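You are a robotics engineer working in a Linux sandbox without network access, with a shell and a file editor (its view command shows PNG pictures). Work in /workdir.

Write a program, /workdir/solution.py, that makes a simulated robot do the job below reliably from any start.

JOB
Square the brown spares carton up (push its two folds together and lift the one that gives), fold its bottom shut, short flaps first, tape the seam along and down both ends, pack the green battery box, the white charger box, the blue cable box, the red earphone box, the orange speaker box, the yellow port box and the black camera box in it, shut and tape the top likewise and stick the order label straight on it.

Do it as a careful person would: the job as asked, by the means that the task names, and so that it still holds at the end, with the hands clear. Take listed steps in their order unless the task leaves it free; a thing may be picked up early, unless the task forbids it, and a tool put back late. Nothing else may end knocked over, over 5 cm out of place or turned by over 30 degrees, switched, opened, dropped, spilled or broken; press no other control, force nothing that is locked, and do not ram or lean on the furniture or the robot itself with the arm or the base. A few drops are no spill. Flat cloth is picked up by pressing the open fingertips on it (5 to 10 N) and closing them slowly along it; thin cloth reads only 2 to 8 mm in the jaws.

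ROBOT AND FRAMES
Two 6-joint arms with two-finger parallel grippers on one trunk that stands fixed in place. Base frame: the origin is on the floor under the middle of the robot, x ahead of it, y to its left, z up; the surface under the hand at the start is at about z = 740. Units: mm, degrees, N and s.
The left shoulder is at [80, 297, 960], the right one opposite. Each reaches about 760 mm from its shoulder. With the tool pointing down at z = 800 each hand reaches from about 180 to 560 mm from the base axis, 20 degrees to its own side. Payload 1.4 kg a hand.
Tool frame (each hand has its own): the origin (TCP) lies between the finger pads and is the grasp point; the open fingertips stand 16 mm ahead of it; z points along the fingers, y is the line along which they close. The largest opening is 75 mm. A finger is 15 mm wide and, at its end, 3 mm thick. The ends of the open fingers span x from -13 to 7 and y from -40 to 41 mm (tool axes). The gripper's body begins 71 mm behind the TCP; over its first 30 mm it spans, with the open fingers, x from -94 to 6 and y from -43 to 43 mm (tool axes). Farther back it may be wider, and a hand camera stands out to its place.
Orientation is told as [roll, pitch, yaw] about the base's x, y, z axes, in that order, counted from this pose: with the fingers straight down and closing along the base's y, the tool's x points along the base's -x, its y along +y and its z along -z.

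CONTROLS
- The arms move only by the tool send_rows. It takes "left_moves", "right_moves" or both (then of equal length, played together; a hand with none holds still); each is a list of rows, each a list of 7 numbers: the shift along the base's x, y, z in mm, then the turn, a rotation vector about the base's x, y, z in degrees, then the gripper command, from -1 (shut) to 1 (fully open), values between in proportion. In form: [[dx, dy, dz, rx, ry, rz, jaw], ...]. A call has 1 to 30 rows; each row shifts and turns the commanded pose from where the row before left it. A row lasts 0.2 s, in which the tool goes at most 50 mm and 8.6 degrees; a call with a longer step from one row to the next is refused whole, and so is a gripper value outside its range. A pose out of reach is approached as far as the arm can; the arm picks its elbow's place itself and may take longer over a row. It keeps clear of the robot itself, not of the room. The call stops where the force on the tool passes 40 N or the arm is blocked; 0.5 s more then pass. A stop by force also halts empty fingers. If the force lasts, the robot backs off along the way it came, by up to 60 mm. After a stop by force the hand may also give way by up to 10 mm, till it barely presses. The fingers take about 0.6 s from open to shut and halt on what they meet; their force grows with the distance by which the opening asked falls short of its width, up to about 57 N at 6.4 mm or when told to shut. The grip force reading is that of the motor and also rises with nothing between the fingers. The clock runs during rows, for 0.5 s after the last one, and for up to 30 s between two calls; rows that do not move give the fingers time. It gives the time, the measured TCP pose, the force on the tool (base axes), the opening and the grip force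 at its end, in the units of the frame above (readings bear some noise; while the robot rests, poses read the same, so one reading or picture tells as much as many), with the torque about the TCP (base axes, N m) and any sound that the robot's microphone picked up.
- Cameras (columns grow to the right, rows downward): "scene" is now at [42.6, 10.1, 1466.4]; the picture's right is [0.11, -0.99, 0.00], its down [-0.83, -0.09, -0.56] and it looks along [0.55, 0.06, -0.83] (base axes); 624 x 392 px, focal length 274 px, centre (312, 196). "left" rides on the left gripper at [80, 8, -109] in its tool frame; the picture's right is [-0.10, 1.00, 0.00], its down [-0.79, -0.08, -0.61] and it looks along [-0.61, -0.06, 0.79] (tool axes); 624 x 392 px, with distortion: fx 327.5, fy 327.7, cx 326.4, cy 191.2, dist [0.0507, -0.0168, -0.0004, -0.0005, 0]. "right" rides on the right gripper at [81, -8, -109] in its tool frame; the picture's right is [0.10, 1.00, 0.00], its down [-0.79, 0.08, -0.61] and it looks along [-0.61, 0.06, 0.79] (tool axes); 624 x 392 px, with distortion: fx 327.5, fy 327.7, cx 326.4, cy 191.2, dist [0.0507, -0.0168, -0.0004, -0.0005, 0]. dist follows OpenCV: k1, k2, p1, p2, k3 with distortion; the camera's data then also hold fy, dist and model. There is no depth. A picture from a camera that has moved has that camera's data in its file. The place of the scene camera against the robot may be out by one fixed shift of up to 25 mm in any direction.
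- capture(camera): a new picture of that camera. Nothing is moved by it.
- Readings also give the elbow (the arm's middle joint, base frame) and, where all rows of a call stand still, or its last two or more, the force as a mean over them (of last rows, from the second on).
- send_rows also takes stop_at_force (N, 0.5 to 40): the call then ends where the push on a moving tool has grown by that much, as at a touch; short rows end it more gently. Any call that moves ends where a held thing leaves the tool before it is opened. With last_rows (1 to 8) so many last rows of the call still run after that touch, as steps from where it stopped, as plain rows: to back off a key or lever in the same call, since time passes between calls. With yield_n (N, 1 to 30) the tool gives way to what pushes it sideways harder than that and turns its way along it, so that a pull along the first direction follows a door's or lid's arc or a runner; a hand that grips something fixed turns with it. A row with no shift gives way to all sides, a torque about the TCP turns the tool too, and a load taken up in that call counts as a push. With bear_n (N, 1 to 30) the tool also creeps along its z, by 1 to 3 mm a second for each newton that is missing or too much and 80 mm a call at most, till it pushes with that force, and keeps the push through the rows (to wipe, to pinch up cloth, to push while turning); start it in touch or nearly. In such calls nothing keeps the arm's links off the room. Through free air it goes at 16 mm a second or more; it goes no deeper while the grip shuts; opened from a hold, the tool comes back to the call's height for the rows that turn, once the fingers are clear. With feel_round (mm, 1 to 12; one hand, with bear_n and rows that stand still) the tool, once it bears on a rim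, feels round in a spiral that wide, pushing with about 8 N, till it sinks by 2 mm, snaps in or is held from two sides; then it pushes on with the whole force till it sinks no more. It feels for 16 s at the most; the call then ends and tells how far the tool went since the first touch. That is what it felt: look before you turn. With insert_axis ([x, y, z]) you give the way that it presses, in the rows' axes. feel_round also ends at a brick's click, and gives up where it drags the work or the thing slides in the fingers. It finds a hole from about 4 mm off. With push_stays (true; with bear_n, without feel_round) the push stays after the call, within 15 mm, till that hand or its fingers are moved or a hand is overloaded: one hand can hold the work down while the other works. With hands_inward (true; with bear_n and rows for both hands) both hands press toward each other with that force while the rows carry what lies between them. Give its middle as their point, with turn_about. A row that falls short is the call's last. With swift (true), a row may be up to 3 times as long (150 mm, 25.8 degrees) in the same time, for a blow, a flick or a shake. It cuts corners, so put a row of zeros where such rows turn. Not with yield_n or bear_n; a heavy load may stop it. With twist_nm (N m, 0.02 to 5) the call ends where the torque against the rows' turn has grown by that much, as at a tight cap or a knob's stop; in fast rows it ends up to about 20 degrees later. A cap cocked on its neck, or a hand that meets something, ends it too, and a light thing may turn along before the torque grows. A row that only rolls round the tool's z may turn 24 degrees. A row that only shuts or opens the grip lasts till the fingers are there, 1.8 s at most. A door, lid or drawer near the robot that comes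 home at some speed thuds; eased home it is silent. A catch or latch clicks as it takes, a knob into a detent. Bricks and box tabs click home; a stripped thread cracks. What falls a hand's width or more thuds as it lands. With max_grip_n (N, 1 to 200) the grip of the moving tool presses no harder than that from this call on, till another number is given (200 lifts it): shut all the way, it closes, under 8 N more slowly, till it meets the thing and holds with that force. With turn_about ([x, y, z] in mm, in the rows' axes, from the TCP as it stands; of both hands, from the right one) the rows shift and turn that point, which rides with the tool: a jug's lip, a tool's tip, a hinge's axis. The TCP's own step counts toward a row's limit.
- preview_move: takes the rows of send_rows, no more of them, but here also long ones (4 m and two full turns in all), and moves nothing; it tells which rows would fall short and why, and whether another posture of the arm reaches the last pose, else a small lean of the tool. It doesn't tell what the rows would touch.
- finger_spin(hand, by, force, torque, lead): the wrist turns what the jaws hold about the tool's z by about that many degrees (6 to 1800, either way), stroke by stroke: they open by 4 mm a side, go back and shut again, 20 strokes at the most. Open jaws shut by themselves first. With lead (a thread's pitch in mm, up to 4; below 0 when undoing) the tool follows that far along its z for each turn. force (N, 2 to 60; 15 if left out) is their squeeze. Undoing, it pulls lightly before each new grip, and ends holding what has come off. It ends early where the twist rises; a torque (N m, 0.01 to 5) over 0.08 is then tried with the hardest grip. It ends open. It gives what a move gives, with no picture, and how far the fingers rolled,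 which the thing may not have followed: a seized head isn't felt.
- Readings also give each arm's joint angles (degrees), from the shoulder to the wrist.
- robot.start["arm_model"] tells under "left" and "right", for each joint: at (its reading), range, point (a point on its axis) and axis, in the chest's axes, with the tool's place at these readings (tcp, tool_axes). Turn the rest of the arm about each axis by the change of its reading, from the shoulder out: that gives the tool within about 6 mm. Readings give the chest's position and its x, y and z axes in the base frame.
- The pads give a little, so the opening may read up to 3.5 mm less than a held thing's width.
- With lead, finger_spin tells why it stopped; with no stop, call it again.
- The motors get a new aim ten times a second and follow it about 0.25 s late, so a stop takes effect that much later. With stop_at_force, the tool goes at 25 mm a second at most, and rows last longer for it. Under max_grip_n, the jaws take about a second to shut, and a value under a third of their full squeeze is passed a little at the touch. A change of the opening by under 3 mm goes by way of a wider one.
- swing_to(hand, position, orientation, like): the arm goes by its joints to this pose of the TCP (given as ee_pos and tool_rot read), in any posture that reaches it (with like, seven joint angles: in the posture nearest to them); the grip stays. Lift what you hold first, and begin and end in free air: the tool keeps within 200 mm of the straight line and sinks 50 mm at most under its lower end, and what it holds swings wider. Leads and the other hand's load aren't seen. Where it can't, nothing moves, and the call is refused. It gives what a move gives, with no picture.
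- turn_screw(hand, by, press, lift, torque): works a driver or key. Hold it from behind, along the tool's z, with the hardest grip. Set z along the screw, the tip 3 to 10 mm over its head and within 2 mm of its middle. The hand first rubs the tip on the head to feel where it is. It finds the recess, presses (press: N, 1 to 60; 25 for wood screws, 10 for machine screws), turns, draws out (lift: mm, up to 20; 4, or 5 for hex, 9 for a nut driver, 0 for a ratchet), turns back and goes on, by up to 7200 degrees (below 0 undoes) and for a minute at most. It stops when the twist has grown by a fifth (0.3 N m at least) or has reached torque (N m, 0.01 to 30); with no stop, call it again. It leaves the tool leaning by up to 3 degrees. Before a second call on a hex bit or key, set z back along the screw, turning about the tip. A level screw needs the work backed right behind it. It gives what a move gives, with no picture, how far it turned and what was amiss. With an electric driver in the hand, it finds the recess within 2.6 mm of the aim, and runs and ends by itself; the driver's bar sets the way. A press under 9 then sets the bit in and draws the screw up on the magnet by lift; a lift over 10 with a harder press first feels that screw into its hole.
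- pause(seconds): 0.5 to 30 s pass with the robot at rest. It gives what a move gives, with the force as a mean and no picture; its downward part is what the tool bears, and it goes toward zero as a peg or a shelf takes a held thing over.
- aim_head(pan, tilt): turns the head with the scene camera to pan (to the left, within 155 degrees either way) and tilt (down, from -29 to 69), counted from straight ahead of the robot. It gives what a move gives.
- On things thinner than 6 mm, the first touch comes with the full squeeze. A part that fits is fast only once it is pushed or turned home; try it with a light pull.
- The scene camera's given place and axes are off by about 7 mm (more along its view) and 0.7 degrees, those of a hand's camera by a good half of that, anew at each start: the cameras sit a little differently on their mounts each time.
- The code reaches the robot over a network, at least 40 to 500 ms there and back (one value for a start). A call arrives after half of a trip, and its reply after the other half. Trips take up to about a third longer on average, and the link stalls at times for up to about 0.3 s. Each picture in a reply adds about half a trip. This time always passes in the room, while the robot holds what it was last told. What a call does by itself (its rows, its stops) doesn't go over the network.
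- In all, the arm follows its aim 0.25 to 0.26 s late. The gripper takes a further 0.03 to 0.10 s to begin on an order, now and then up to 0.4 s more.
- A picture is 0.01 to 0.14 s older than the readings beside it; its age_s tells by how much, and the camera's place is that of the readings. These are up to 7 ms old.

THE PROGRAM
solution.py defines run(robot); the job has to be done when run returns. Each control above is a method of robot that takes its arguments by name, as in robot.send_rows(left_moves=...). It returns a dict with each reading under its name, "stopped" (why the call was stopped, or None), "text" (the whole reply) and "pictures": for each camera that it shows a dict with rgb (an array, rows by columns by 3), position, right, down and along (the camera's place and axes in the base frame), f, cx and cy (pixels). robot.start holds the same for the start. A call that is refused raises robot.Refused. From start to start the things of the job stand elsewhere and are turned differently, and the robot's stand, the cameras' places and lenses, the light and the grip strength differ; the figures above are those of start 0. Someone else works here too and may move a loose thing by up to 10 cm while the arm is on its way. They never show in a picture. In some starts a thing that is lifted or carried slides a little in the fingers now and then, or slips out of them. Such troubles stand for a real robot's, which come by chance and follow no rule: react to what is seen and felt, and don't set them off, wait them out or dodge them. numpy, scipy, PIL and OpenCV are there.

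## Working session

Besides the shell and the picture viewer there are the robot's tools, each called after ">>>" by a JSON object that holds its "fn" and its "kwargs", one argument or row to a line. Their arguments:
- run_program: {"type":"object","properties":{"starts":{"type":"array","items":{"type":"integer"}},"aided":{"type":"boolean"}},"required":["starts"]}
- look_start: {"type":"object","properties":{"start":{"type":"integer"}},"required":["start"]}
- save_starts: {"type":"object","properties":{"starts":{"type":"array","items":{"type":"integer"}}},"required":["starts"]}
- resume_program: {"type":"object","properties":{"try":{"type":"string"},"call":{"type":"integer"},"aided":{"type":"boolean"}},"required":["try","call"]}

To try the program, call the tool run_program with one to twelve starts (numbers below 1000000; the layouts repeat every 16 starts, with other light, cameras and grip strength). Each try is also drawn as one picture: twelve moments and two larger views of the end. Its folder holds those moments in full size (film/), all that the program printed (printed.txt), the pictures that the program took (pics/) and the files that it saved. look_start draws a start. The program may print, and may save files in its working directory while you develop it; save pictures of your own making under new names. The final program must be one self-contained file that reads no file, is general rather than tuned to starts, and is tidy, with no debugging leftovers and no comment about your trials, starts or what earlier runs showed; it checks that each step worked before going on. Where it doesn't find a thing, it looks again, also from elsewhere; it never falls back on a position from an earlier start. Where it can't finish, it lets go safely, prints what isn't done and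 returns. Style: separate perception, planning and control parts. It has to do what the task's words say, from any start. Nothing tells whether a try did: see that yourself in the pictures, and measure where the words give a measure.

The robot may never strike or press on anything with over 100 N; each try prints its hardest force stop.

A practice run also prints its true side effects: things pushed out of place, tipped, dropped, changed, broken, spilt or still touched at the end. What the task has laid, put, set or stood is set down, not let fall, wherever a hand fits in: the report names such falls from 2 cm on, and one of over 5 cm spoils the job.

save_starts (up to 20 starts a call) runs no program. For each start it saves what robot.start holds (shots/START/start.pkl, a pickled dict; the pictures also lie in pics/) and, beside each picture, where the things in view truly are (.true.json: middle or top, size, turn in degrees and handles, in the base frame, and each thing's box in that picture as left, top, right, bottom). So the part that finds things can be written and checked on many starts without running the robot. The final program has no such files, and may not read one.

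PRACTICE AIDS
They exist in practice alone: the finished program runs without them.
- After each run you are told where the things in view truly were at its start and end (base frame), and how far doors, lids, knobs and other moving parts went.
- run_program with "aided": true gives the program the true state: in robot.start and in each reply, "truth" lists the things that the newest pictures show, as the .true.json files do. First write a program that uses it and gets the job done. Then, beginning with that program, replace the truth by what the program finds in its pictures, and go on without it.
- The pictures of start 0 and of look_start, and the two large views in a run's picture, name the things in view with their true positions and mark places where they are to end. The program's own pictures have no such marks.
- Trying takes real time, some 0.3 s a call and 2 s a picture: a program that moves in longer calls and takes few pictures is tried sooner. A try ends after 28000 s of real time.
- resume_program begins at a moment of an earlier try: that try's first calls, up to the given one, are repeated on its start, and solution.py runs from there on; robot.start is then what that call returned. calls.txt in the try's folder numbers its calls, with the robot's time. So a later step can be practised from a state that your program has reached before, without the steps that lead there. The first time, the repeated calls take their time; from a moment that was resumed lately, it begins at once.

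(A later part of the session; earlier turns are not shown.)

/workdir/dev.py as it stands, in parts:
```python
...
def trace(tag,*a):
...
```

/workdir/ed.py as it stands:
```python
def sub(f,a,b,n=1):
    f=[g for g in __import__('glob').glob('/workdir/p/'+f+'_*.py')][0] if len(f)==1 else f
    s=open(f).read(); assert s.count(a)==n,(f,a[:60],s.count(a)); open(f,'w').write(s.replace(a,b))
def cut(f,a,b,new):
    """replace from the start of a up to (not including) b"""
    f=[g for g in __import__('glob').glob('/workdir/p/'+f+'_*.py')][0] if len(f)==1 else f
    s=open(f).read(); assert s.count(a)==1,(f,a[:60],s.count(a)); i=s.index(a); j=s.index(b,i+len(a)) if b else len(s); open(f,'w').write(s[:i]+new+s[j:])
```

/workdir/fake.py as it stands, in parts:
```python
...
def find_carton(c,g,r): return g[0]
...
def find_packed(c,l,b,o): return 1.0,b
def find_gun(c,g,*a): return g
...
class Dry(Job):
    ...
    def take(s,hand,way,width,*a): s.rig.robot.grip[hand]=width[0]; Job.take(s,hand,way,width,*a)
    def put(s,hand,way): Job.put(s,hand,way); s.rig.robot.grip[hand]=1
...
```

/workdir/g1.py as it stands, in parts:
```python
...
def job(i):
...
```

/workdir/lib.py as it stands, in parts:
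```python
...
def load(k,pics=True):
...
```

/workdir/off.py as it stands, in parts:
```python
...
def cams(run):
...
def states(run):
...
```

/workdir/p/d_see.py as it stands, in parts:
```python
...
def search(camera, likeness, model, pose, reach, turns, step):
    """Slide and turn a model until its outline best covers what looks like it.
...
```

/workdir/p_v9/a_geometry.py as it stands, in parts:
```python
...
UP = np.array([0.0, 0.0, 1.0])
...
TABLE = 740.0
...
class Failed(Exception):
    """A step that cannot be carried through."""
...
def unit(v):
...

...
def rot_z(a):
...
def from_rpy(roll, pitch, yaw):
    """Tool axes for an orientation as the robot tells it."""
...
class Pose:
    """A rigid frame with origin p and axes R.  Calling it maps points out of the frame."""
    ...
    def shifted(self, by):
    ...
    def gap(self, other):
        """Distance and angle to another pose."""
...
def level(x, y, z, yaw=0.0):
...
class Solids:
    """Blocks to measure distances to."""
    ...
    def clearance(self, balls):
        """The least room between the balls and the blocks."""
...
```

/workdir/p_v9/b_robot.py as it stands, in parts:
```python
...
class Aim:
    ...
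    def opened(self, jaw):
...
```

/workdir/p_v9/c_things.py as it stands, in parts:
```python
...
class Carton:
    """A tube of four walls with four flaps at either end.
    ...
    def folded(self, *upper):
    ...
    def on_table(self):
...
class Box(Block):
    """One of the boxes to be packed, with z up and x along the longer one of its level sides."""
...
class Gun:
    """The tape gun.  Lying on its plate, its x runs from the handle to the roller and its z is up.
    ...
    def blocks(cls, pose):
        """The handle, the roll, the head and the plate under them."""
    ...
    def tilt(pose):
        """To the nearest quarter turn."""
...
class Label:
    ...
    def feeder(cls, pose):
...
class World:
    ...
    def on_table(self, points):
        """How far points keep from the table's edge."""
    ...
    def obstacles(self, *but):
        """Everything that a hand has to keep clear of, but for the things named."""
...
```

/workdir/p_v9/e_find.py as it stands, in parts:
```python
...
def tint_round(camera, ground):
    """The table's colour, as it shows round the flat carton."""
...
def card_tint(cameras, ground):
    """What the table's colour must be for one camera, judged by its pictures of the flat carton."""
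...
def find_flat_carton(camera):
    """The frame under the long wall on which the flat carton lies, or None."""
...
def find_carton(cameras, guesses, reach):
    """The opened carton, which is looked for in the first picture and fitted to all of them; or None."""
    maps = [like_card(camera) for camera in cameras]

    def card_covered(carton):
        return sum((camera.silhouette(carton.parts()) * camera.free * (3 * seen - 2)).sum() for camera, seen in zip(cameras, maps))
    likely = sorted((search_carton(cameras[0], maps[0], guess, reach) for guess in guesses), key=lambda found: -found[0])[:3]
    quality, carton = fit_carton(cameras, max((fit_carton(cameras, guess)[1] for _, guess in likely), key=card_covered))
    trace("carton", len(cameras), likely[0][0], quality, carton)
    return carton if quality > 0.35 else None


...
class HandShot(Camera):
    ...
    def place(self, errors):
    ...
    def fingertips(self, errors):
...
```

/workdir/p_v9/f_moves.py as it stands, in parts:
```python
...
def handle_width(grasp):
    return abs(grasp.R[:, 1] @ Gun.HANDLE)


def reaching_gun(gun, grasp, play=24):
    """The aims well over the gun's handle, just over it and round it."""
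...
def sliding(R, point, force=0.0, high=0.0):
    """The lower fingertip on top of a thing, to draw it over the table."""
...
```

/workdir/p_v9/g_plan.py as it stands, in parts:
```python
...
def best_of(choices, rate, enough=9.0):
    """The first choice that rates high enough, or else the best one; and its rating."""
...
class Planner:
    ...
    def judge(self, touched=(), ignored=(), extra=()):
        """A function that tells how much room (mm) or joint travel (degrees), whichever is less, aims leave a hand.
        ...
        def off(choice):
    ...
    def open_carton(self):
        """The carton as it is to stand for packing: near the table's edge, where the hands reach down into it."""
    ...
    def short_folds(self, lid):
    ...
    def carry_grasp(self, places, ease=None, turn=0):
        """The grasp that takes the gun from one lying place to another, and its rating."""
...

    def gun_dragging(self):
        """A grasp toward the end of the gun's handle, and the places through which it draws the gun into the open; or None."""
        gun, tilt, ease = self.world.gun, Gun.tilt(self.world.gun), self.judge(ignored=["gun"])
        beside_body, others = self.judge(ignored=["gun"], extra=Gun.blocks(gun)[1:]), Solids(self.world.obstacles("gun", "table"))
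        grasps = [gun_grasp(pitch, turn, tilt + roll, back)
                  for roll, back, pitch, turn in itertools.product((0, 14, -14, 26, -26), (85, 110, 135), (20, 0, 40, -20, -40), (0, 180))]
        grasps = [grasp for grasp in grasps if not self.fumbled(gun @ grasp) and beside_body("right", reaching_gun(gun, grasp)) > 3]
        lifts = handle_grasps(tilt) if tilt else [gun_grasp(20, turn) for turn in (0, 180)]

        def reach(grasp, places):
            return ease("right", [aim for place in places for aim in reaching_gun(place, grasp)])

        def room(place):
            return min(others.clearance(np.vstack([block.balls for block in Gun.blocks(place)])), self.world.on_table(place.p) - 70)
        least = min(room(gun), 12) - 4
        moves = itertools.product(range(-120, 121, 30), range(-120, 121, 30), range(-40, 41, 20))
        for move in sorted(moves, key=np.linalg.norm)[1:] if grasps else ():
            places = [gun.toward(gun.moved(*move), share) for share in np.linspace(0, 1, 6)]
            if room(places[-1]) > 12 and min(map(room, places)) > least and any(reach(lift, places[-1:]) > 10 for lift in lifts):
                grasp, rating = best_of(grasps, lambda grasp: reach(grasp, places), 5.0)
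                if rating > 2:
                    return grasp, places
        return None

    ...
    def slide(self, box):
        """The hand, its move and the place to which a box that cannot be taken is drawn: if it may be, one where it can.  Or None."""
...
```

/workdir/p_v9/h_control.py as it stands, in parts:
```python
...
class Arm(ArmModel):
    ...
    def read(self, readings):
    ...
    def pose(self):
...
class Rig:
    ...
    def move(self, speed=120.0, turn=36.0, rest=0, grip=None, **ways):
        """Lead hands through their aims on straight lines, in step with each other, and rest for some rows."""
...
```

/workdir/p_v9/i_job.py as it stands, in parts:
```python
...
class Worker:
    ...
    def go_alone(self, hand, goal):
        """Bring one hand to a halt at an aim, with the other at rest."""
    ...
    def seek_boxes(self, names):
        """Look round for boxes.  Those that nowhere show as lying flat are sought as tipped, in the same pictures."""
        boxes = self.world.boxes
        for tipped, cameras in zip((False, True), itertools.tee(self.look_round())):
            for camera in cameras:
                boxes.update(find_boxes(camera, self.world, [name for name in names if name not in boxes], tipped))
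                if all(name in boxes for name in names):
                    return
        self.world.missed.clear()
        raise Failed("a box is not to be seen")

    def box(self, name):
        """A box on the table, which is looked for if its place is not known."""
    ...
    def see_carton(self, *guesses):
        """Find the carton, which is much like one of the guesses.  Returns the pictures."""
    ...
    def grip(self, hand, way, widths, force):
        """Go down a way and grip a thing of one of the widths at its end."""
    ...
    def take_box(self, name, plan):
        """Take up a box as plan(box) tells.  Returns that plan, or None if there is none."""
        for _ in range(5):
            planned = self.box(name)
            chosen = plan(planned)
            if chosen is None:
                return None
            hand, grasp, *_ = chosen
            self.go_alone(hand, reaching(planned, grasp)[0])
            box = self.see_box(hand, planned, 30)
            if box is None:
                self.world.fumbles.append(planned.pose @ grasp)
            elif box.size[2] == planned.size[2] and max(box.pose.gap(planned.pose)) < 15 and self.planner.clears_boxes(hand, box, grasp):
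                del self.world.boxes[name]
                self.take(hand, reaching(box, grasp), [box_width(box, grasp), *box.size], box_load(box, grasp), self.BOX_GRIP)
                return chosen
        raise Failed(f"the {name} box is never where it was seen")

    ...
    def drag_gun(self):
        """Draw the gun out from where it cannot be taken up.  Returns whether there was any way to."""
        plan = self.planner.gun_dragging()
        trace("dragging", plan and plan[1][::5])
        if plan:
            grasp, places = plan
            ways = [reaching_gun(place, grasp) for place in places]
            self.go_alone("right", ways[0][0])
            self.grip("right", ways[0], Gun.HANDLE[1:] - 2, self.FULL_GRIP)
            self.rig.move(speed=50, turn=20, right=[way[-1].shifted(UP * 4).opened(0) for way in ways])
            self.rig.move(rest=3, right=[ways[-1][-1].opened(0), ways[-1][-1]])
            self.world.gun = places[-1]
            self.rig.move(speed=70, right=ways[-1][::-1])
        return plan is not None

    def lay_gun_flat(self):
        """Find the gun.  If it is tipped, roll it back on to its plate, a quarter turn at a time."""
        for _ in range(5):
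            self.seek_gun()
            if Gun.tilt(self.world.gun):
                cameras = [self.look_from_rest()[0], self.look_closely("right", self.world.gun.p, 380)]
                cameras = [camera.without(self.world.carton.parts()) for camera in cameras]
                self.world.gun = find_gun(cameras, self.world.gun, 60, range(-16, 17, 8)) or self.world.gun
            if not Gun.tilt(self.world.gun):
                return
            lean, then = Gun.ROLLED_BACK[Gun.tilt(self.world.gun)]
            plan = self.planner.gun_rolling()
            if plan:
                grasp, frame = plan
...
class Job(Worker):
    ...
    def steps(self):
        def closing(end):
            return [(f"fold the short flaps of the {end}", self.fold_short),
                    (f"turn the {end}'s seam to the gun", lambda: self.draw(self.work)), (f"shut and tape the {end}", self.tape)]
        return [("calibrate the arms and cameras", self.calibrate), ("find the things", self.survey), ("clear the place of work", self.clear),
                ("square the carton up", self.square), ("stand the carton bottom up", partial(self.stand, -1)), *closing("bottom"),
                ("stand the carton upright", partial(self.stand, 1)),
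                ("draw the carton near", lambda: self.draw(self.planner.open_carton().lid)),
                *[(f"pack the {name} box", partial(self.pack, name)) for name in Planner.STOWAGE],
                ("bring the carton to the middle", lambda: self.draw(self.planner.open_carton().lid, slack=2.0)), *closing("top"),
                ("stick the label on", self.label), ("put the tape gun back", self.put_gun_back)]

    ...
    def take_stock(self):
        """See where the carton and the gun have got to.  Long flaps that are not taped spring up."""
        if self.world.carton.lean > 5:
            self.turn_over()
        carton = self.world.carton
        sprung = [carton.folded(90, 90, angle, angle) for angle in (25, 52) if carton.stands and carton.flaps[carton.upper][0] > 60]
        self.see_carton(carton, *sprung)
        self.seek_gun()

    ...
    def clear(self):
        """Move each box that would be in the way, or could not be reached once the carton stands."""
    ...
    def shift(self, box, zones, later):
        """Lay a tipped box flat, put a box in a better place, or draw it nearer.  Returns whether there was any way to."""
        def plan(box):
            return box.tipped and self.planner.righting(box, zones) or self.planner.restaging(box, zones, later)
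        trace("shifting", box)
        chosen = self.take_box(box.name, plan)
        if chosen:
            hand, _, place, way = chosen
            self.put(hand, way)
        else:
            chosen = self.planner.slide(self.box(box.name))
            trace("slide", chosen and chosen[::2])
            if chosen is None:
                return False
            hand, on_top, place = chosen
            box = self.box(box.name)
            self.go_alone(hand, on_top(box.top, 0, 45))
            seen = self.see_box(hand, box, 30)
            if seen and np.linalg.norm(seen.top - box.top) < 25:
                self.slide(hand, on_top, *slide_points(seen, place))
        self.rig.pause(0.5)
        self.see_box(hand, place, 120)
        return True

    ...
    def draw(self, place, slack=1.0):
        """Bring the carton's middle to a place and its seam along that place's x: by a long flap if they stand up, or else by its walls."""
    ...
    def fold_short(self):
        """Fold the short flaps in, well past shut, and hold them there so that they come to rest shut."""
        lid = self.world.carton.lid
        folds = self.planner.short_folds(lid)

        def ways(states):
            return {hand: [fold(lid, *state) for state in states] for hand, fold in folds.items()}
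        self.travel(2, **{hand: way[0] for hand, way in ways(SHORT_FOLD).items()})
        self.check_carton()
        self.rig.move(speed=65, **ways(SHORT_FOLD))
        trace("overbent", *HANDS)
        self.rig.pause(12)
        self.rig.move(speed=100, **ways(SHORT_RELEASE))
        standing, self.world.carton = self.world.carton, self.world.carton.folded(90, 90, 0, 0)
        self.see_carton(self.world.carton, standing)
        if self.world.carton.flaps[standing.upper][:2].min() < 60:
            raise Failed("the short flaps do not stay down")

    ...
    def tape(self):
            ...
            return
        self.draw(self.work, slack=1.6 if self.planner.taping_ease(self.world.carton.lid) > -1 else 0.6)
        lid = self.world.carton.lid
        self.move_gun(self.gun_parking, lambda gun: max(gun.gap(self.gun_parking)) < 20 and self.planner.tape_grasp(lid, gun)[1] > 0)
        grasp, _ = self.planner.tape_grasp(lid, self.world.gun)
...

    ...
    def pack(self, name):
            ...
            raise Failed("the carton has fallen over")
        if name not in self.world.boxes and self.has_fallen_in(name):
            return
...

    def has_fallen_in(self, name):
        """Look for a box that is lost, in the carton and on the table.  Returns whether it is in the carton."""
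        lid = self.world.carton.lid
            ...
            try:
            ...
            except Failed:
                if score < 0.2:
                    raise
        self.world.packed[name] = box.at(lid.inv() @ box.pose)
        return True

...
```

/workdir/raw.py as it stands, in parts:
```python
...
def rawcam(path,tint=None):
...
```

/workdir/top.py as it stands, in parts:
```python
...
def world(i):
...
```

View /workdir/pics/r1.png

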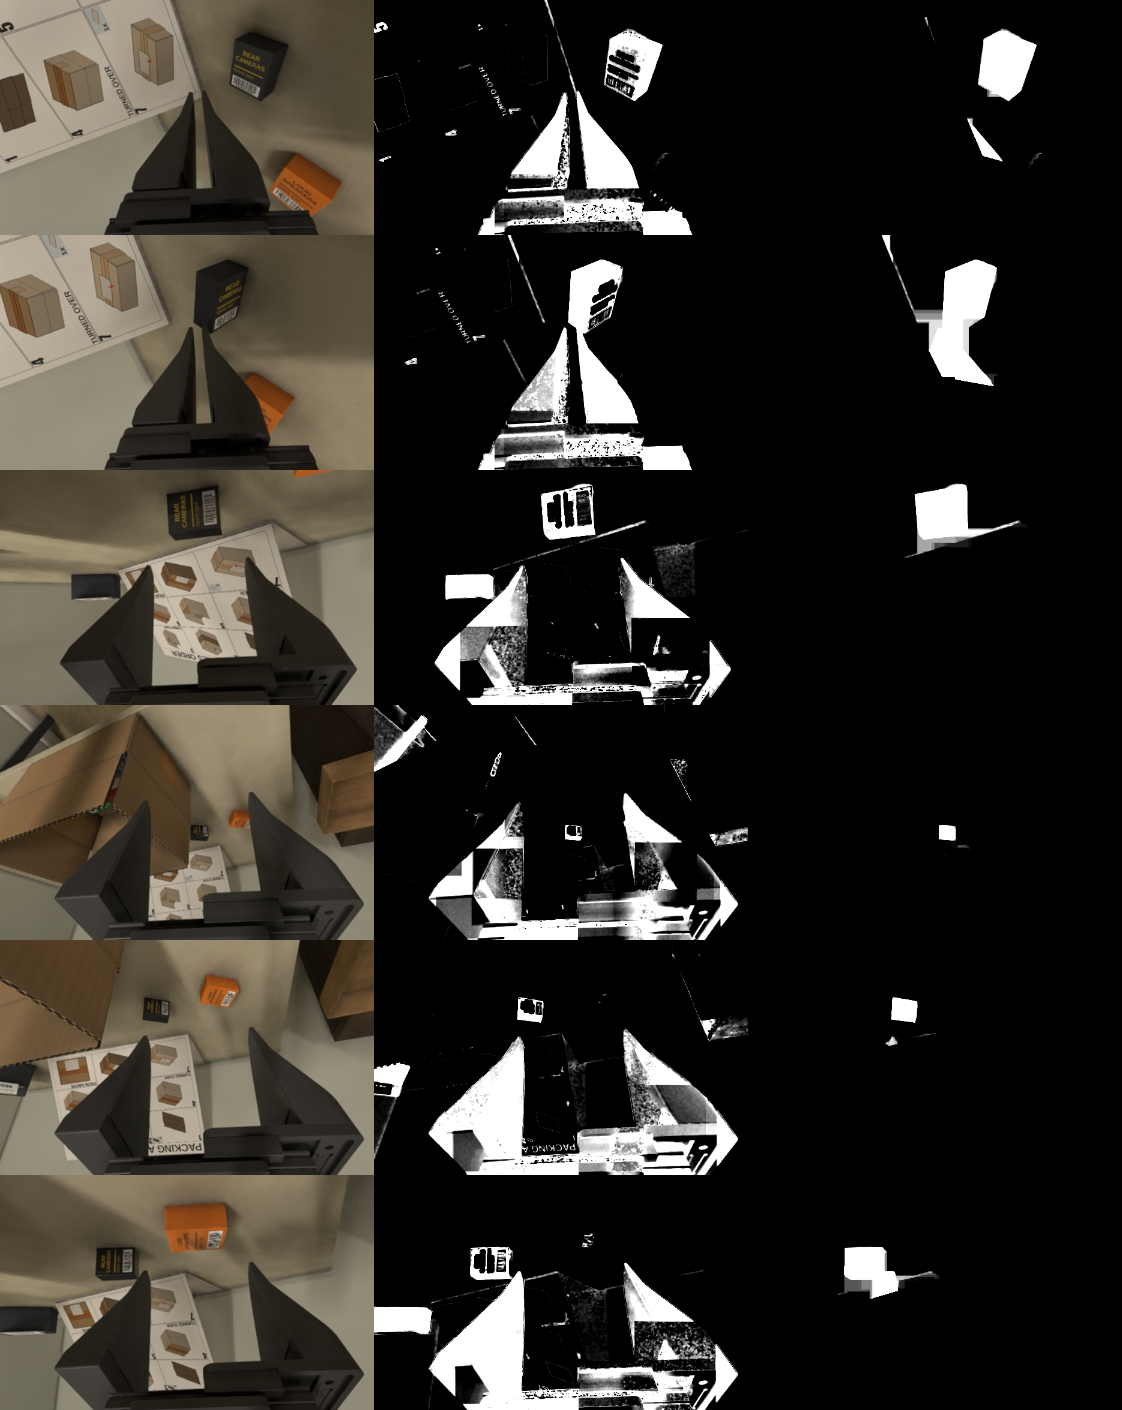

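```bash
cd /workdir; cat > e1.py <<'E'
from ed import *
sub('f','return abs(grasp.R[:, 1] @ Gun.HANDLE)','return np.abs(grasp.R[:, 1]) @ Gun.HANDLE')
sub('g','''        beside_body, others = self.judge(ignored=["gun"], extra=Gun.blocks(gun)[1:]), Solids(self.world.obstacles("gun", "table"))
''','''        beside_body, leads_out = self.judge(ignored=["gun"], extra=Gun.blocks(gun)[1:]), self.ways_out()
''')
cut('g','''
        def room(place):
            return min(others.clearance(np.vstack([block.balls for block in Gun.blocks(place)]))''','''        moves = itertools.product(range(-120''','')
sub('g','if room(places[-1]) > 12 and min(map(room, places)) > least and any(','if leads_out(places) and any(')
sub('g','''    def gun_dragging(self):''','''    def ways_out(self):
        """A function that tells whether places lead the gun over the table into the open, clear of the other things."""
        others = Solids(self.world.obstacles("gun", "table"))

        def room(place):
            return min(others.clearance(np.vstack([block.balls for block in Gun.blocks(place)])), self.world.on_table(place.p) - 70)
        least = min(room(self.world.gun), 12) - 4
        return lambda places: room(places[-1]) > 12 and min(map(room, places)) > least

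    def gun_slide(self):
        """The right hand's move that draws the gun nearer by the side of its roll, and the points where that begins and ends; or None."""
        gun, ease, leads_out = self.world.gun, self.judge(touched=["gun"]), self.ways_out()
        top = gun(Gun.ROLL) + UP * 28
        heading = self.heading("right", top)
        postures = [from_rpy(0, -pitch, heading + turn) @ rot_z(spin) for turn in (0, 25, 50) for pitch in (25, 38, 50) for spin in (90, -90)]
        for far, turn in itertools.product((110, 80, 50), (0, -30, 30, -60, 60, -90)) if abs(Gun.tilt(gun)) != 90 else ():
            pull = rot_z(heading + turn) @ (-far, 0, 0)
            if leads_out([gun.shifted(pull * share) for share in np.linspace(0, 1, 6)]):
                start = top - 22 * unit(pull)
                R, rating = best_of(postures, lambda R: ease("right", [sliding(R, start, 0, 45), sliding(R, start), sliding(R, start + pull)]))
                if rating > 0:
                    return partial(sliding, R), start, start + pull
        return None

    def gun_dragging(self):''')
sub('i','''        trace("dragging", plan and plan[1][::5])
        if plan:
            grasp, places = plan
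            ways = [reaching_gun(place, grasp) for place in places]
            self.go_alone("right", ways[0][0])
            self.grip("right", ways[0], Gun.HANDLE[1:] - 2, self.FULL_GRIP)
            self.rig.move(speed=50, turn=20, right=[way[-1].shifted(UP * 4).opened(0) for way in ways])
            self.rig.move(rest=3, right=[ways[-1][-1].opened(0), ways[-1][-1]])
            self.world.gun = places[-1]
            self.rig.move(speed=70, right=ways[-1][::-1])
        return plan is not None
''','''        trace("dragging", plan and plan[1][::5])
        if plan is None:
            return self.slide_gun()
        grasp, places = plan
        ways = [reaching_gun(place, grasp) for place in places]
        self.go_alone("right", ways[0][0])
        self.grip("right", ways[0], Gun.HANDLE[1:] - 2, self.FULL_GRIP)
        self.rig.move(speed=50, turn=20, right=[way[-1].shifted(UP * 4).opened(0) for way in ways])
        self.rig.move(rest=3, right=[ways[-1][-1].opened(0), ways[-1][-1]])
        self.world.gun = places[-1]
        self.rig.move(speed=70, right=ways[-1][::-1])
        return True

    def slide_gun(self):
        """Draw the gun nearer with the fingertips.  Returns whether there was any way to."""
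        plan = self.planner.gun_slide()
        trace("sliding", plan and plan[1:])
        if plan is None:
            return False
        on_top, start, end = plan
        self.go_alone("right", on_top(start, 0, 45))
        self.slide("right", on_top, start, end, 8.0, 4.0)
        self.world.gun = self.world.gun.shifted(end - start)
        return True
''')
# short flaps
sub('i','''        lid = self.world.carton.lid
        folds = self.planner.short_folds(lid)
''','''        if self.world.carton.pose.R[2, 2] > 0:
            self.draw(self.planner.open_carton().lid, slack=2.0)
        else:
            self.draw(level(*self.work.p, -90), slack=3.2)
        lid = self.world.carton.lid
        folds = self.planner.short_folds(lid)
''')
sub('i','''        standing, self.world.carton = self.world.carton, self.world.carton.folded(90, 90, 0, 0)
        self.see_carton(self.world.carton, standing)
        if self.world.carton.flaps[standing.upper][:2].min() < 60:
''','''        self.world.carton = carton = self.world.carton.folded(90, 90, 0, 0)
        self.see_carton(*[carton.folded(*short, 0, 0) for short in itertools.product((90, 0), repeat=2)])
        if self.world.carton.flaps[carton.upper][:2].min() < 60:
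''')
sub('i','''                ("bring the carton to the middle", lambda: self.draw(self.planner.open_carton().lid, slack=2.0)), *closing("top"),
                ("stick the label on", self.label),''','''                *closing("top"), ("stick the label on", self.label),''')
sub('e','key=lambda found: -found[0])[:3]\n    quality, carton = fit_carton','key=lambda found: -found[0])[:4]\n    quality, carton = fit_carton')
# lost boxes
sub('i','''                del self.world.boxes[name]
                self.take(''','''                del self.world.boxes[name]
                self.world.lifted.add(name)
                self.take(''')
sub('i','''        world.missed.clear()
        world.boxes.update({box.name''','''        world.missed.clear()
        world.lifted.discard(box.name)
        world.boxes.update({box.name''')
sub('i','if name not in self.world.boxes and self.has_fallen_in(name):','if name not in self.world.boxes and name in self.world.lifted and self.has_fallen_in(name):')
sub('i','"""Look for a box that is lost, in','"""Look for a box that is lost from the hand, in')
sub('i','''                if score < 0.2:
                    raise
''','''                if score < 0.2:
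                    raise
                print(f"Not sure: the {name} box is nowhere on the table, and shows only faintly in the carton.")
''')
E
PYTHONPATH=. python3 e1.py; grep -n "fumbles" -B4 -A2 p/c_things.py; grep -n "def gun_dragging" -A22 p/g_plan.py; grep -n "def folded" -A5 p/c_things.py
```

```text
216-    HEAD = span(Pose(), (-100, 65), (-90, 90), (1410, 1600))
217-
218-    def __init__(self):
219-        self.table = self.board = self.gun = self.feeder = self.carton = None
220:        self.boxes, self.packed, self.missed, self.fumbles = {}, {}, [], []
221-
222-    @classmethod
360:    def gun_dragging(self):
361-        """A grasp toward the end of the gun's handle, and the places through which it draws the gun into the open; or None."""
362-        gun, tilt, ease = self.world.gun, Gun.tilt(self.world.gun), self.judge(ignored=["gun"])
363-        beside_body, leads_out = self.judge(ignored=["gun"], extra=Gun.blocks(gun)[1:]), self.ways_out()
364-        grasps = [gun_grasp(pitch, turn, tilt + roll, back)
365-                  for roll, back, pitch, turn in itertools.product((0, 14, -14, 26, -26), (85, 110, 135), (20, 0, 40, -20, -40), (0, 180))]
366-        grasps = [grasp for grasp in grasps if not self.fumbled(gun @ grasp) and beside_body("right", reaching_gun(gun, grasp)) > 3]
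367-        lifts = handle_grasps(tilt) if tilt else [gun_grasp(20, turn) for turn in (0, 180)]
368-
369-        def reach(grasp, places):
370-            return ease("right", [aim for place in places for aim in reaching_gun(place, grasp)])
371-        moves = itertools.product(range(-120, 121, 30), range(-120, 121, 30), range(-40, 41, 20))
372-        for move in sorted(moves, key=np.linalg.norm)[1:] if grasps else ():
373-            places = [gun.toward(gun.moved(*move), share) for share in np.linspace(0, 1, 6)]
374-            if leads_out(places) and any(reach(lift, places[-1:]) > 10 for lift in lifts):
375-                grasp, rating = best_of(grasps, lambda grasp: reach(grasp, places), 5.0)
376-                if rating > 2:
377-                    return grasp, places
378-        return None
379-
380-    def gun_rolling(self):
381-        """The grasp on the tipped gun, and the level frame over which there is room to roll it back and to take it again; or None."""
382-        gun, ease = self.world.gun, self.judge(ignored=["gun"])
69:    def folded(self, *upper):
70-        carton = self.at(self.pose)
71-        carton.flaps[self.upper] = upper
72-        return carton
73-
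74-    def on_table(self):
```

```bash
cd /workdir; cat > e1.py <<'E'
from ed import *
sub('c','self.boxes, self.packed, self.missed, self.fumbles = {}, {}, [], []','self.boxes, self.packed, self.lifted, self.missed, self.fumbles = {}, {}, set(), [], []')
sub('i','''            hand, _, place, way = chosen
            self.put(hand, way)
        else:''','''            hand, _, place, way = chosen
            self.put(hand, way)
            self.world.lifted.discard(box.name)
        else:''')
E
PYTHONPATH=. python3 e1.py
cat > r3.py <<'E'
exec(open('/workdir/off.py').read())
import glob,time
t0=time.time()
for d in sorted(glob.glob('runs/07[2-9]*/trace.txt'))[::-1]:
    if time.time()-t0>50: break
    r=d.split('/')[1]; k='%d_%s'%(int(r[:3]),r.split('start')[1])
    ov=[int(l.split()[0][1:]) for l in open(d) if 'overbent' in l]
    if not ov: continue
    C=cams(k); S=states(k)
    for n in ov:
        c=max((s for s in S.values() if s.call<n),key=lambda s:s.call).world.carton
        cs=[C[m] for m in sorted(C) if m>n][:3]
        f=find_carton(cs,[c.folded(*s,0,0) for s in itertools.product((90,0),repeat=2)],120)
        print(k,f and f.flaps[f.upper][:2].round(),end=' | ')
E
OMP_NUM_THREADS=1 timeout 100 python3 r3.py &
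cat > r4.py <<'E'
from raw import *
import time
def tints(R,ground):
    out={}
    for h,ns in (('left',('007','009','012','014','018','021')),('right',('026','029','031','035','038'))):
        out[h]=card_tint([rawcam(R+n+'_'+h,np.zeros(3)) for n in ns],ground)
    return out
def hand(R,n,h,T):
    c=rawcam(R+n+'_'+h,T[h]); c.free[140:,90:600]=0; return c
R='runs/100_start322/pics/'; sc=rawcam(R+'004_scene'); g=find_flat_carton(sc); st=tint_round(sc,g); T=tints(R,g)
c=Carton(level(397,-20,TABLE+Carton.LID,90),flaps=(0,0,0,0,90,90,90,90))
G=[c.folded(*s,0,0) for s in itertools.product((90,0),repeat=2)]
for cs in ([rawcam(R+'460_scene',st)],[rawcam(R+'460_scene',st),hand(R,'461','left',T),hand(R,'462','right',T)]):
    f=find_carton(cs,G,120); print('\n322',f and (f.pose.p,f.flaps))
R='runs/100_start327/pics/'; sc=rawcam(R+'004_scene'); g=find_flat_carton(sc); st=tint_round(sc,g); T=tints(R,g)
f=find_carton([rawcam(R+'483_scene',st)],[c],120); lid=f.lid
cam=rawcam(R+'488_left',T['left']); cam.free[150:]=0; print('327 packed',find_packed(cam,lid,Box('black',lid.shifted(-UP*80)),[])[0])
R='runs/100_start321/pics/'; sc=rawcam(R+'004_scene'); g=find_flat_carton(sc); st=tint_round(sc,g)
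guns=[find_gun([rawcam(R+n+'_scene',st)],level(550,-400,740),260,range(0,360,8)) for n in ('501','525','540')]
import pickle; pickle.dump([(g.p,g.R) for g in guns],open('/tmp/guns.pkl','wb'))
E
cat > g2.py <<'E'
exec(open('/workdir/g1.py').read().split("j=job(6)")[0])
j=job(1); W=j.world; P=j.planner; W.boxes={}; W.carton=Carton(level(436,-20,TABLE+Carton.LID,-29),flaps=[90,90,53,53]+[90]*4)
for p,R in pickle.load(open('/tmp/guns.pkl','rb')):
    W.gun=Pose(p,R); t=time.time(); d=P.gun_dragging(); t1=time.time(); s=P.gun_slide()
    print(p,round(W.gun.yaw),Gun.tilt(W.gun),'take',[round(P.carry_grasp([W.gun],turn=t)[1]) for t in (0,180)],'drag',d and (d[0].p,d[0].R[:,2],handle_width(d[0]),abs(d[0].R[:,1]@Gun.HANDLE),d[1][-1].p),'slide',s and (s[0].args[0][:,2],s[1:]),'%.1f %.1f'%(t1-t,time.time()-t1))
E
OMP_NUM_THREADS=1 timeout 60 python3 r4.py;  OMP_NUM_THREADS=1 timeout 60 python3 g2.py; wait
```

```text
322 (array([385.4, -81.2, 792.2]), array([90., 90.,  0.,  1., 90., 90., 90., 90.]))

322 (array([386.6, -81.7, 792.2]), array([ 6. , 90. , -1.4,  2.1, 90. , 90. , 90. , 90. ]))
327 packed 0.07535674422979355
[ 643.3 -471.4  769. ] 70 0 take [-111, -111] drag None slide None 0.0 0.0
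[ 634.  -482.1  769. ] 93 0 take [-111, -111] drag None slide (array([ 0.4, -0.1, -0.9]), (array([ 648.4, -455.1,  797. ]), array([ 542. , -427.1,  797. ]))) 0.0 0.0
[ 629.8 -502.4  769. ] 112 0 take [-111, -111] drag None slide (array([ 0.4, -0.1, -0.9]), (array([ 634. , -480.2,  797. ]), array([ 529. , -447.2,  797. ]))) 0.0 0.0
79_84 None | 79_84 [13. 90.] | 79_84 [90. 90.] | 79_123 None | 79_123 [90. 90.] | 79_117 None | 79_117 [90. 90.] | 79_117 [90. 90.] | 79_116 None | 79_116 [14. 90.] | 79_116 [90. 90.] | 79_113 None | 79_113 [90. 90.] | 79_109 None | 79_109 [90. 90.] | 79_109 [90. 90.] | 79_108 None | 79_108 [90. 90.] | 79_108 [90. 90.] | 79_107 None | 79_107 [90. 90.] | 79_107 [90. 90.] | 79_106 None | 79_106 [90. 90.] | 79_106 [90. 90.] | 79_105 None | 79_105 [90. 90.] | 79_105 [90. 90.] | 79_103 None | 79_103 [90. 90.] | 79_103 [90. 90.] | 74_99 None | 74_99 [90. 90.] | 74_99 [90. 90.] | 74_98 None | 74_98 [90. 90.] | 74_98 [90. 90.] | 74_97 None | 74_97 [90. 90.] | 74_96 None | 74_96 [90. 90.] | 74_96 [90. 90.] | 74_91 None | 74_91 [90. 90.] | 74_85 None | 74_85 [90. 90.] | 74_85 [90. 90.] | 74_84 None | 74_84 [90. 90.] | 74_84 [90. 90.] | 74_107 None | 74_107 [90. 90.] | 74_104 None | 74_104 [90. 90.] | 74_104 [90. 90.] | 74_102 [0. 0.] | 74_102 None | 74_102 [90. 90.] | 74_102 [90. 90.] | 74_101 None | 74_101 [13. 90.] | 74_101 [90. 90.] | 74_100 None | 74_100 [90. 90.] | 74_100 [90. 90.] | 73_95 None | 73_95 [13. 90.] | 73_95 [90. 90.] | 73_94 None | 73_94 [12. 90.] | 73_94 [90. 90.] | 73_92 None | 73_92 [90. 90.] | 73_92 [90. 90.] | 73_91 None | 73_91 [90. 90.] | 73_90 None | 73_90 [90. 90.] | 73_90 [90. 90.] | 73_89 None | 73_89 [90. 90.] | 73_89 [90. 90.] | 73_88 None | 73_88 [90. 90.] | 73_88 [90. 90.] | 73_87 None | 73_87 [90. 90.] | 73_87 [90. 90.]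 | 
```

```bash
cd /workdir; cat > e1.py <<'E'
from ed import *
sub('i','''        self.world.carton = carton = self.world.carton.folded(90, 90, 0, 0)
        self.see_carton(*[carton.folded(*short, 0, 0) for short in itertools.product((90, 0), repeat=2)])
        if self.world.carton.flaps[carton.upper][:2].min() < 60:
''','''        standing, self.world.carton = self.world.carton, self.world.carton.folded(90, 90, 0, 0)
        self.see_carton(self.world.carton, standing.folded(0, 0, 0, 0))
        if self.world.carton.lid.gap(lid)[0] > 25:
            raise Failed("the carton has moved while its short flaps were folded")
        if self.world.carton.flaps[standing.upper][:2].min() < 60:
''')
sub('i','''Long flaps that are not taped spring up."""''','''Long flaps that are not taped spring up, and a short one may stand between them."""''')
sub('i','''        sprung = [carton.folded(90, 90, angle, angle) for angle in (25, 52) if carton.stands and carton.flaps[carton.upper][0] > 60]
        self.see_carton(carton, *sprung)
''','''        short, long = carton.flaps[carton.upper].reshape(2, 2)
        flaps = [(90, 90, 25, 25), (90, 90, 52, 52)] + ([(0, 90, 0, 0), (90, 0, 0, 0)] if long.max() < 15 and carton.askew else [])
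        self.see_carton(carton, *[carton.folded(*angles) for angles in flaps if carton.stands and short.min() > 60])
''')
sub('i','''            return
        self.draw(self.work, slack=1.6''','''            return
        if self.world.carton.flaps[self.world.carton.upper][:2].min() < 60:
            self.fold_short()
        self.draw(self.work, slack=1.6''')
E
PYTHONPATH=. python3 e1.py; grep -n "def askew" -A3 p/c_things.py
cat > r5.py <<'E'
import glob,re,math
out=[]
for d in sorted(glob.glob('runs/07[0-9]*/trace.txt')):
    last=None;pend=False;step=''
    for l in open(d):
        if '==' in l: step=l
        m=re.search(r' carton 3 \S+ \S+ \[(\d+),(-?\d+),(\d+)\]',l)
        if 'overbent' in l and 'short' in step: pend=True
        if m:
            p=(int(m[1]),int(m[2]))
            if pend: out.append(round(math.dist(p,last))); pend=False
            last=p
print(sorted(out))
E
python3 r5.py; cat >> g2.py <<'E'
p,R=pickle.load(open('/tmp/guns.pkl','rb'))[0]; gun=W.gun=Pose(p,R); ease=P.judge(touched=['gun']); lo=P.ways_out(); top=gun(Gun.ROLL)+UP*28; h=P.heading('right',top); print(W.feeder.p,top,h)
print([(far,turn) for far,turn in itertools.product((110,80,50),(0,-30,30,-60,60,-90)) if lo([gun.shifted(rot_z(h+turn)@(-far*s,0,0)) for s in np.linspace(0,1,6)])])
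print([round(ease('right',[sliding(from_rpy(0,-pitch,h+turn)@rot_z(spin),top+(dx,0,0),0,hi) for hi in (0,45)])) for dx in (20,0,-20) for turn in (0,) for pitch in (25,38,50) for spin in (90,-90)])
E
OMP_NUM_THREADS=1 timeout 60 python3 g2.py | tail -3
```

```text
52:    def askew(self):
53-        """Whether its long walls are far from facing the robot."""
54-        return abs(self.across.yaw) > 28
55-
[0, 1, 1, 1, 1, 1, 1, 1, 1, 1, 1, 1, 1, 1, 1, 1, 1, 1, 1, 1, 2, 2, 2, 2, 2, 2, 2, 2, 2, 2, 2, 2, 2, 2, 2, 2, 2, 2, 2, 2, 2, 2, 2, 3, 3, 3, 3, 3, 3, 3, 3, 3, 3, 3, 3, 3, 3, 3, 3, 3, 3, 3, 3, 3, 4, 4, 4, 4, 4, 4, 4, 4, 4, 4, 4, 4, 4, 4, 4, 4, 4, 4, 4, 4, 4, 4, 4, 4, 4, 4, 4, 5, 5, 5, 5, 5, 5, 5, 6, 6, 7, 7, 8, 8, 8, 12]
[ 728. -431.  815.] [ 649.9 -438.7  797. ] -13.22870033246714
[(110, 0), (110, -30), (80, 0)]
[-21, -21, 2, 2, 4, 4, 18, 18, 20, 20, 21, 21, 30, 31, 31, 30, 31, 30]
```

```bash
cd /workdir; grep -n "def gun_slide" -A32 p/g_plan.py; grep -n "def ways_out" -A25 p/g_plan.py; grep -n "def slide_gun" -B45 -A30 p/i_job.py; cat g2.py
```

```text
345:    def gun_slide(self):
346-        """The right hand's move that draws the gun nearer by the side of its roll, and the points where that begins and ends; or None."""
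347-        gun, ease, leads_out = self.world.gun, self.judge(touched=["gun"]), self.ways_out()
348-        top = gun(Gun.ROLL) + UP * 28
349-        heading = self.heading("right", top)
350-        postures = [from_rpy(0, -pitch, heading + turn) @ rot_z(spin) for turn in (0, 25, 50) for pitch in (25, 38, 50) for spin in (90, -90)]
351-        for far, turn in itertools.product((110, 80, 50), (0, -30, 30, -60, 60, -90)) if abs(Gun.tilt(gun)) != 90 else ():
352-            pull = rot_z(heading + turn) @ (-far, 0, 0)
353-            if leads_out([gun.shifted(pull * share) for share in np.linspace(0, 1, 6)]):
354-                start = top - 22 * unit(pull)
355-                R, rating = best_of(postures, lambda R: ease("right", [sliding(R, start, 0, 45), sliding(R, start), sliding(R, start + pull)]))
356-                if rating > 0:
357-                    return partial(sliding, R), start, start + pull
358-        return None
359-
360-    def gun_dragging(self):
361-        """A grasp toward the end of the gun's handle, and the places through which it draws the gun into the open; or None."""
362-        gun, tilt, ease = self.world.gun, Gun.tilt(self.world.gun), self.judge(ignored=["gun"])
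363-        beside_body, leads_out = self.judge(ignored=["gun"], extra=Gun.blocks(gun)[1:]), self.ways_out()
364-        grasps = [gun_grasp(pitch, turn, tilt + roll, back)
365-                  for roll, back, pitch, turn in itertools.product((0, 14, -14, 26, -26), (85, 110, 135), (20, 0, 40, -20, -40), (0, 180))]
366-        grasps = [grasp for grasp in grasps if not self.fumbled(gun @ grasp) and beside_body("right", reaching_gun(gun, grasp)) > 3]
367-        lifts = handle_grasps(tilt) if tilt else [gun_grasp(20, turn) for turn in (0, 180)]
368-
369-        def reach(grasp, places):
370-            return ease("right", [aim for place in places for aim in reaching_gun(place, grasp)])
371-        moves = itertools.product(range(-120, 121, 30), range(-120, 121, 30), range(-40, 41, 20))
372-        for move in sorted(moves, key=np.linalg.norm)[1:] if grasps else ():
373-            places = [gun.toward(gun.moved(*move), share) for share in np.linspace(0, 1, 6)]
374-            if leads_out(places) and any(reach(lift, places[-1:]) > 10 for lift in lifts):
375-                grasp, rating = best_of(grasps, lambda grasp: reach(grasp, places), 5.0)
376-                if rating > 2:
377-                    return grasp, places
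336:    def ways_out(self):
337-        """A function that tells whether places lead the gun over the table into the open, clear of the other things."""
338-        others = Solids(self.world.obstacles("gun", "table"))
339-
340-        def room(place):
341-            return min(others.clearance(np.vstack([block.balls for block in Gun.blocks(place)])), self.world.on_table(place.p) - 70)
342-        least = min(room(self.world.gun), 12) - 4
343-        return lambda places: room(places[-1]) > 12 and min(map(room, places)) > least
344-
345-    def gun_slide(self):
346-        """The right hand's move that draws the gun nearer by the side of its roll, and the points where that begins and ends; or None."""
347-        gun, ease, leads_out = self.world.gun, self.judge(touched=["gun"]), self.ways_out()
348-        top = gun(Gun.ROLL) + UP * 28
349-        heading = self.heading("right", top)
350-        postures = [from_rpy(0, -pitch, heading + turn) @ rot_z(spin) for turn in (0, 25, 50) for pitch in (25, 38, 50) for spin in (90, -90)]
351-        for far, turn in itertools.product((110, 80, 50), (0, -30, 30, -60, 60, -90)) if abs(Gun.tilt(gun)) != 90 else ():
352-            pull = rot_z(heading + turn) @ (-far, 0, 0)
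353-            if leads_out([gun.shifted(pull * share) for share in np.linspace(0, 1, 6)]):
354-                start = top - 22 * unit(pull)
355-                R, rating = best_of(postures, lambda R: ease("right", [sliding(R, start, 0, 45), sliding(R, start), sliding(R, start + pull)]))
356-                if rating > 0:
357-                    return partial(sliding, R), start, start + pull
358-        return None
359-
360-    def gun_dragging(self):
361-        """A grasp toward the end of the gun's handle, and the places through which it draws the gun into the open; or None."""
255-            if chosen is None:
256-                return None
257-            hand, grasp, *_ = chosen
258-            self.go_alone(hand, reaching(planned, grasp)[0])
259-            box = self.see_box(hand, planned, 30)
260-            if box is None:
261-                self.world.fumbles.append(planned.pose @ grasp)
262-            elif box.size[2] == planned.size[2] and max(box.pose.gap(planned.pose)) < 15 and self.planner.clears_boxes(hand, box, grasp):
263-                del self.world.boxes[name]
264-                self.world.lifted.add(name)
265-                self.take(hand, reaching(box, grasp), [box_width(box, grasp), *box.size], box_load(box, grasp), self.BOX_GRIP)
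266-                return chosen
267-        raise Failed(f"the {name} box is never where it was seen")
268-
269-    def take_gun(self, grasp):
270-        """Take up the gun with the right hand.  Lying flat, it shows well enough from over its handle for a last look."""
271-        gun = self.world.gun
272-        self.travel(3, right=reaching_gun(gun, grasp)[0])
273-        if not Gun.tilt(gun):
274-            gun = find_gun([self.look(name).without(self.world.carton.parts()) for name in ("scene", "right")], gun, 20, (-4, 0, 4))
275-        if gun is None or max(gun.gap(self.world.gun)) > 15:
276-            raise Failed("the gun has moved")
277-        self.world.gun = None
278-        self.take("right", reaching_gun(gun, grasp), [handle_width(grasp) - 2], gun_load(grasp), self.FULL_GRIP)
279-
280-    def put_gun(self, grasp, place):
281-        self.put("right", reaching_gun(place, grasp))
282-        self.world.gun = place
283-
284-    def drag_gun(self):
285-        """Draw the gun out from where it cannot be taken up.  Returns whether there was any way to."""
286-        plan = self.planner.gun_dragging()
287-        trace("dragging", plan and plan[1][::5])
288-        if plan is None:
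289-            return self.slide_gun()
290-        grasp, places = plan
291-        ways = [reaching_gun(place, grasp) for place in places]
292-        self.go_alone("right", ways[0][0])
293-        self.grip("right", ways[0], Gun.HANDLE[1:] - 2, self.FULL_GRIP)
294-        self.rig.move(speed=50, turn=20, right=[way[-1].shifted(UP * 4).opened(0) for way in ways])
295-        self.rig.move(rest=3, right=[ways[-1][-1].opened(0), ways[-1][-1]])
296-        self.world.gun = places[-1]
297-        self.rig.move(speed=70, right=ways[-1][::-1])
298-        return True
299-
300:    def slide_gun(self):
301-        """Draw the gun nearer with the fingertips.  Returns whether there was any way to."""
302-        plan = self.planner.gun_slide()
303-        trace("sliding", plan and plan[1:])
304-        if plan is None:
305-            return False
306-        on_top, start, end = plan
307-        self.go_alone("right", on_top(start, 0, 45))
308-        self.slide("right", on_top, start, end, 8.0, 4.0)
309-        self.world.gun = self.world.gun.shifted(end - start)
310-        return True
311-
312-    def lay_gun_flat(self):
313-        """Find the gun.  If it is tipped, roll it back on to its plate, a quarter turn at a time."""
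314-        for _ in range(5):
315-            self.seek_gun()
316-            if Gun.tilt(self.world.gun):
317-                cameras = [self.look_from_rest()[0], self.look_closely("right", self.world.gun.p, 380)]
318-                cameras = [camera.without(self.world.carton.parts()) for camera in cameras]
319-                self.world.gun = find_gun(cameras, self.world.gun, 60, range(-16, 17, 8)) or self.world.gun
320-            if not Gun.tilt(self.world.gun):
321-                return
322-            lean, then = Gun.ROLLED_BACK[Gun.tilt(self.world.gun)]
323-            plan = self.planner.gun_rolling()
324-            if plan:
325-                grasp, frame = plan
326-                self.take_gun(grasp)
327-                self.put("right", *leaning_gun(frame, lean, grasp))
328-                self.world.gun = frame @ Gun.settled(then)
329-            elif not self.drag_gun():
330-                raise Failed("there is no room to roll the gun back")
exec(open('/workdir/g1.py').read().split("j=job(6)")[0])
j=job(1); W=j.world; P=j.planner; W.boxes={}; W.carton=Carton(level(436,-20,TABLE+Carton.LID,-29),flaps=[90,90,53,53]+[90]*4)
for p,R in pickle.load(open('/tmp/guns.pkl','rb')):
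    W.gun=Pose(p,R); t=time.time(); d=P.gun_dragging(); t1=time.time(); s=P.gun_slide()
    print(p,round(W.gun.yaw),Gun.tilt(W.gun),'take',[round(P.carry_grasp([W.gun],turn=t)[1]) for t in (0,180)],'drag',d and (d[0].p,d[0].R[:,2],handle_width(d[0]),abs(d[0].R[:,1]@Gun.HANDLE),d[1][-1].p),'slide',s and (s[0].args[0][:,2],s[1:]),'%.1f %.1f'%(t1-t,time.time()-t1))
p,R=pickle.load(open('/tmp/guns.pkl','rb'))[0]; gun=W.gun=Pose(p,R); ease=P.judge(touched=['gun']); lo=P.ways_out(); top=gun(Gun.ROLL)+UP*28; h=P.heading('right',top); print(W.feeder.p,top,h)
print([(far,turn) for far,turn in itertools.product((110,80,50),(0,-30,30,-60,60,-90)) if lo([gun.shifted(rot_z(h+turn)@(-far*s,0,0)) for s in np.linspace(0,1,6)])])
print([round(ease('right',[sliding(from_rpy(0,-pitch,h+turn)@rot_z(spin),top+(dx,0,0),0,hi) for hi in (0,45)])) for dx in (20,0,-20) for turn in (0,) for pitch in (25,38,50) for spin in (90,-90)])
```

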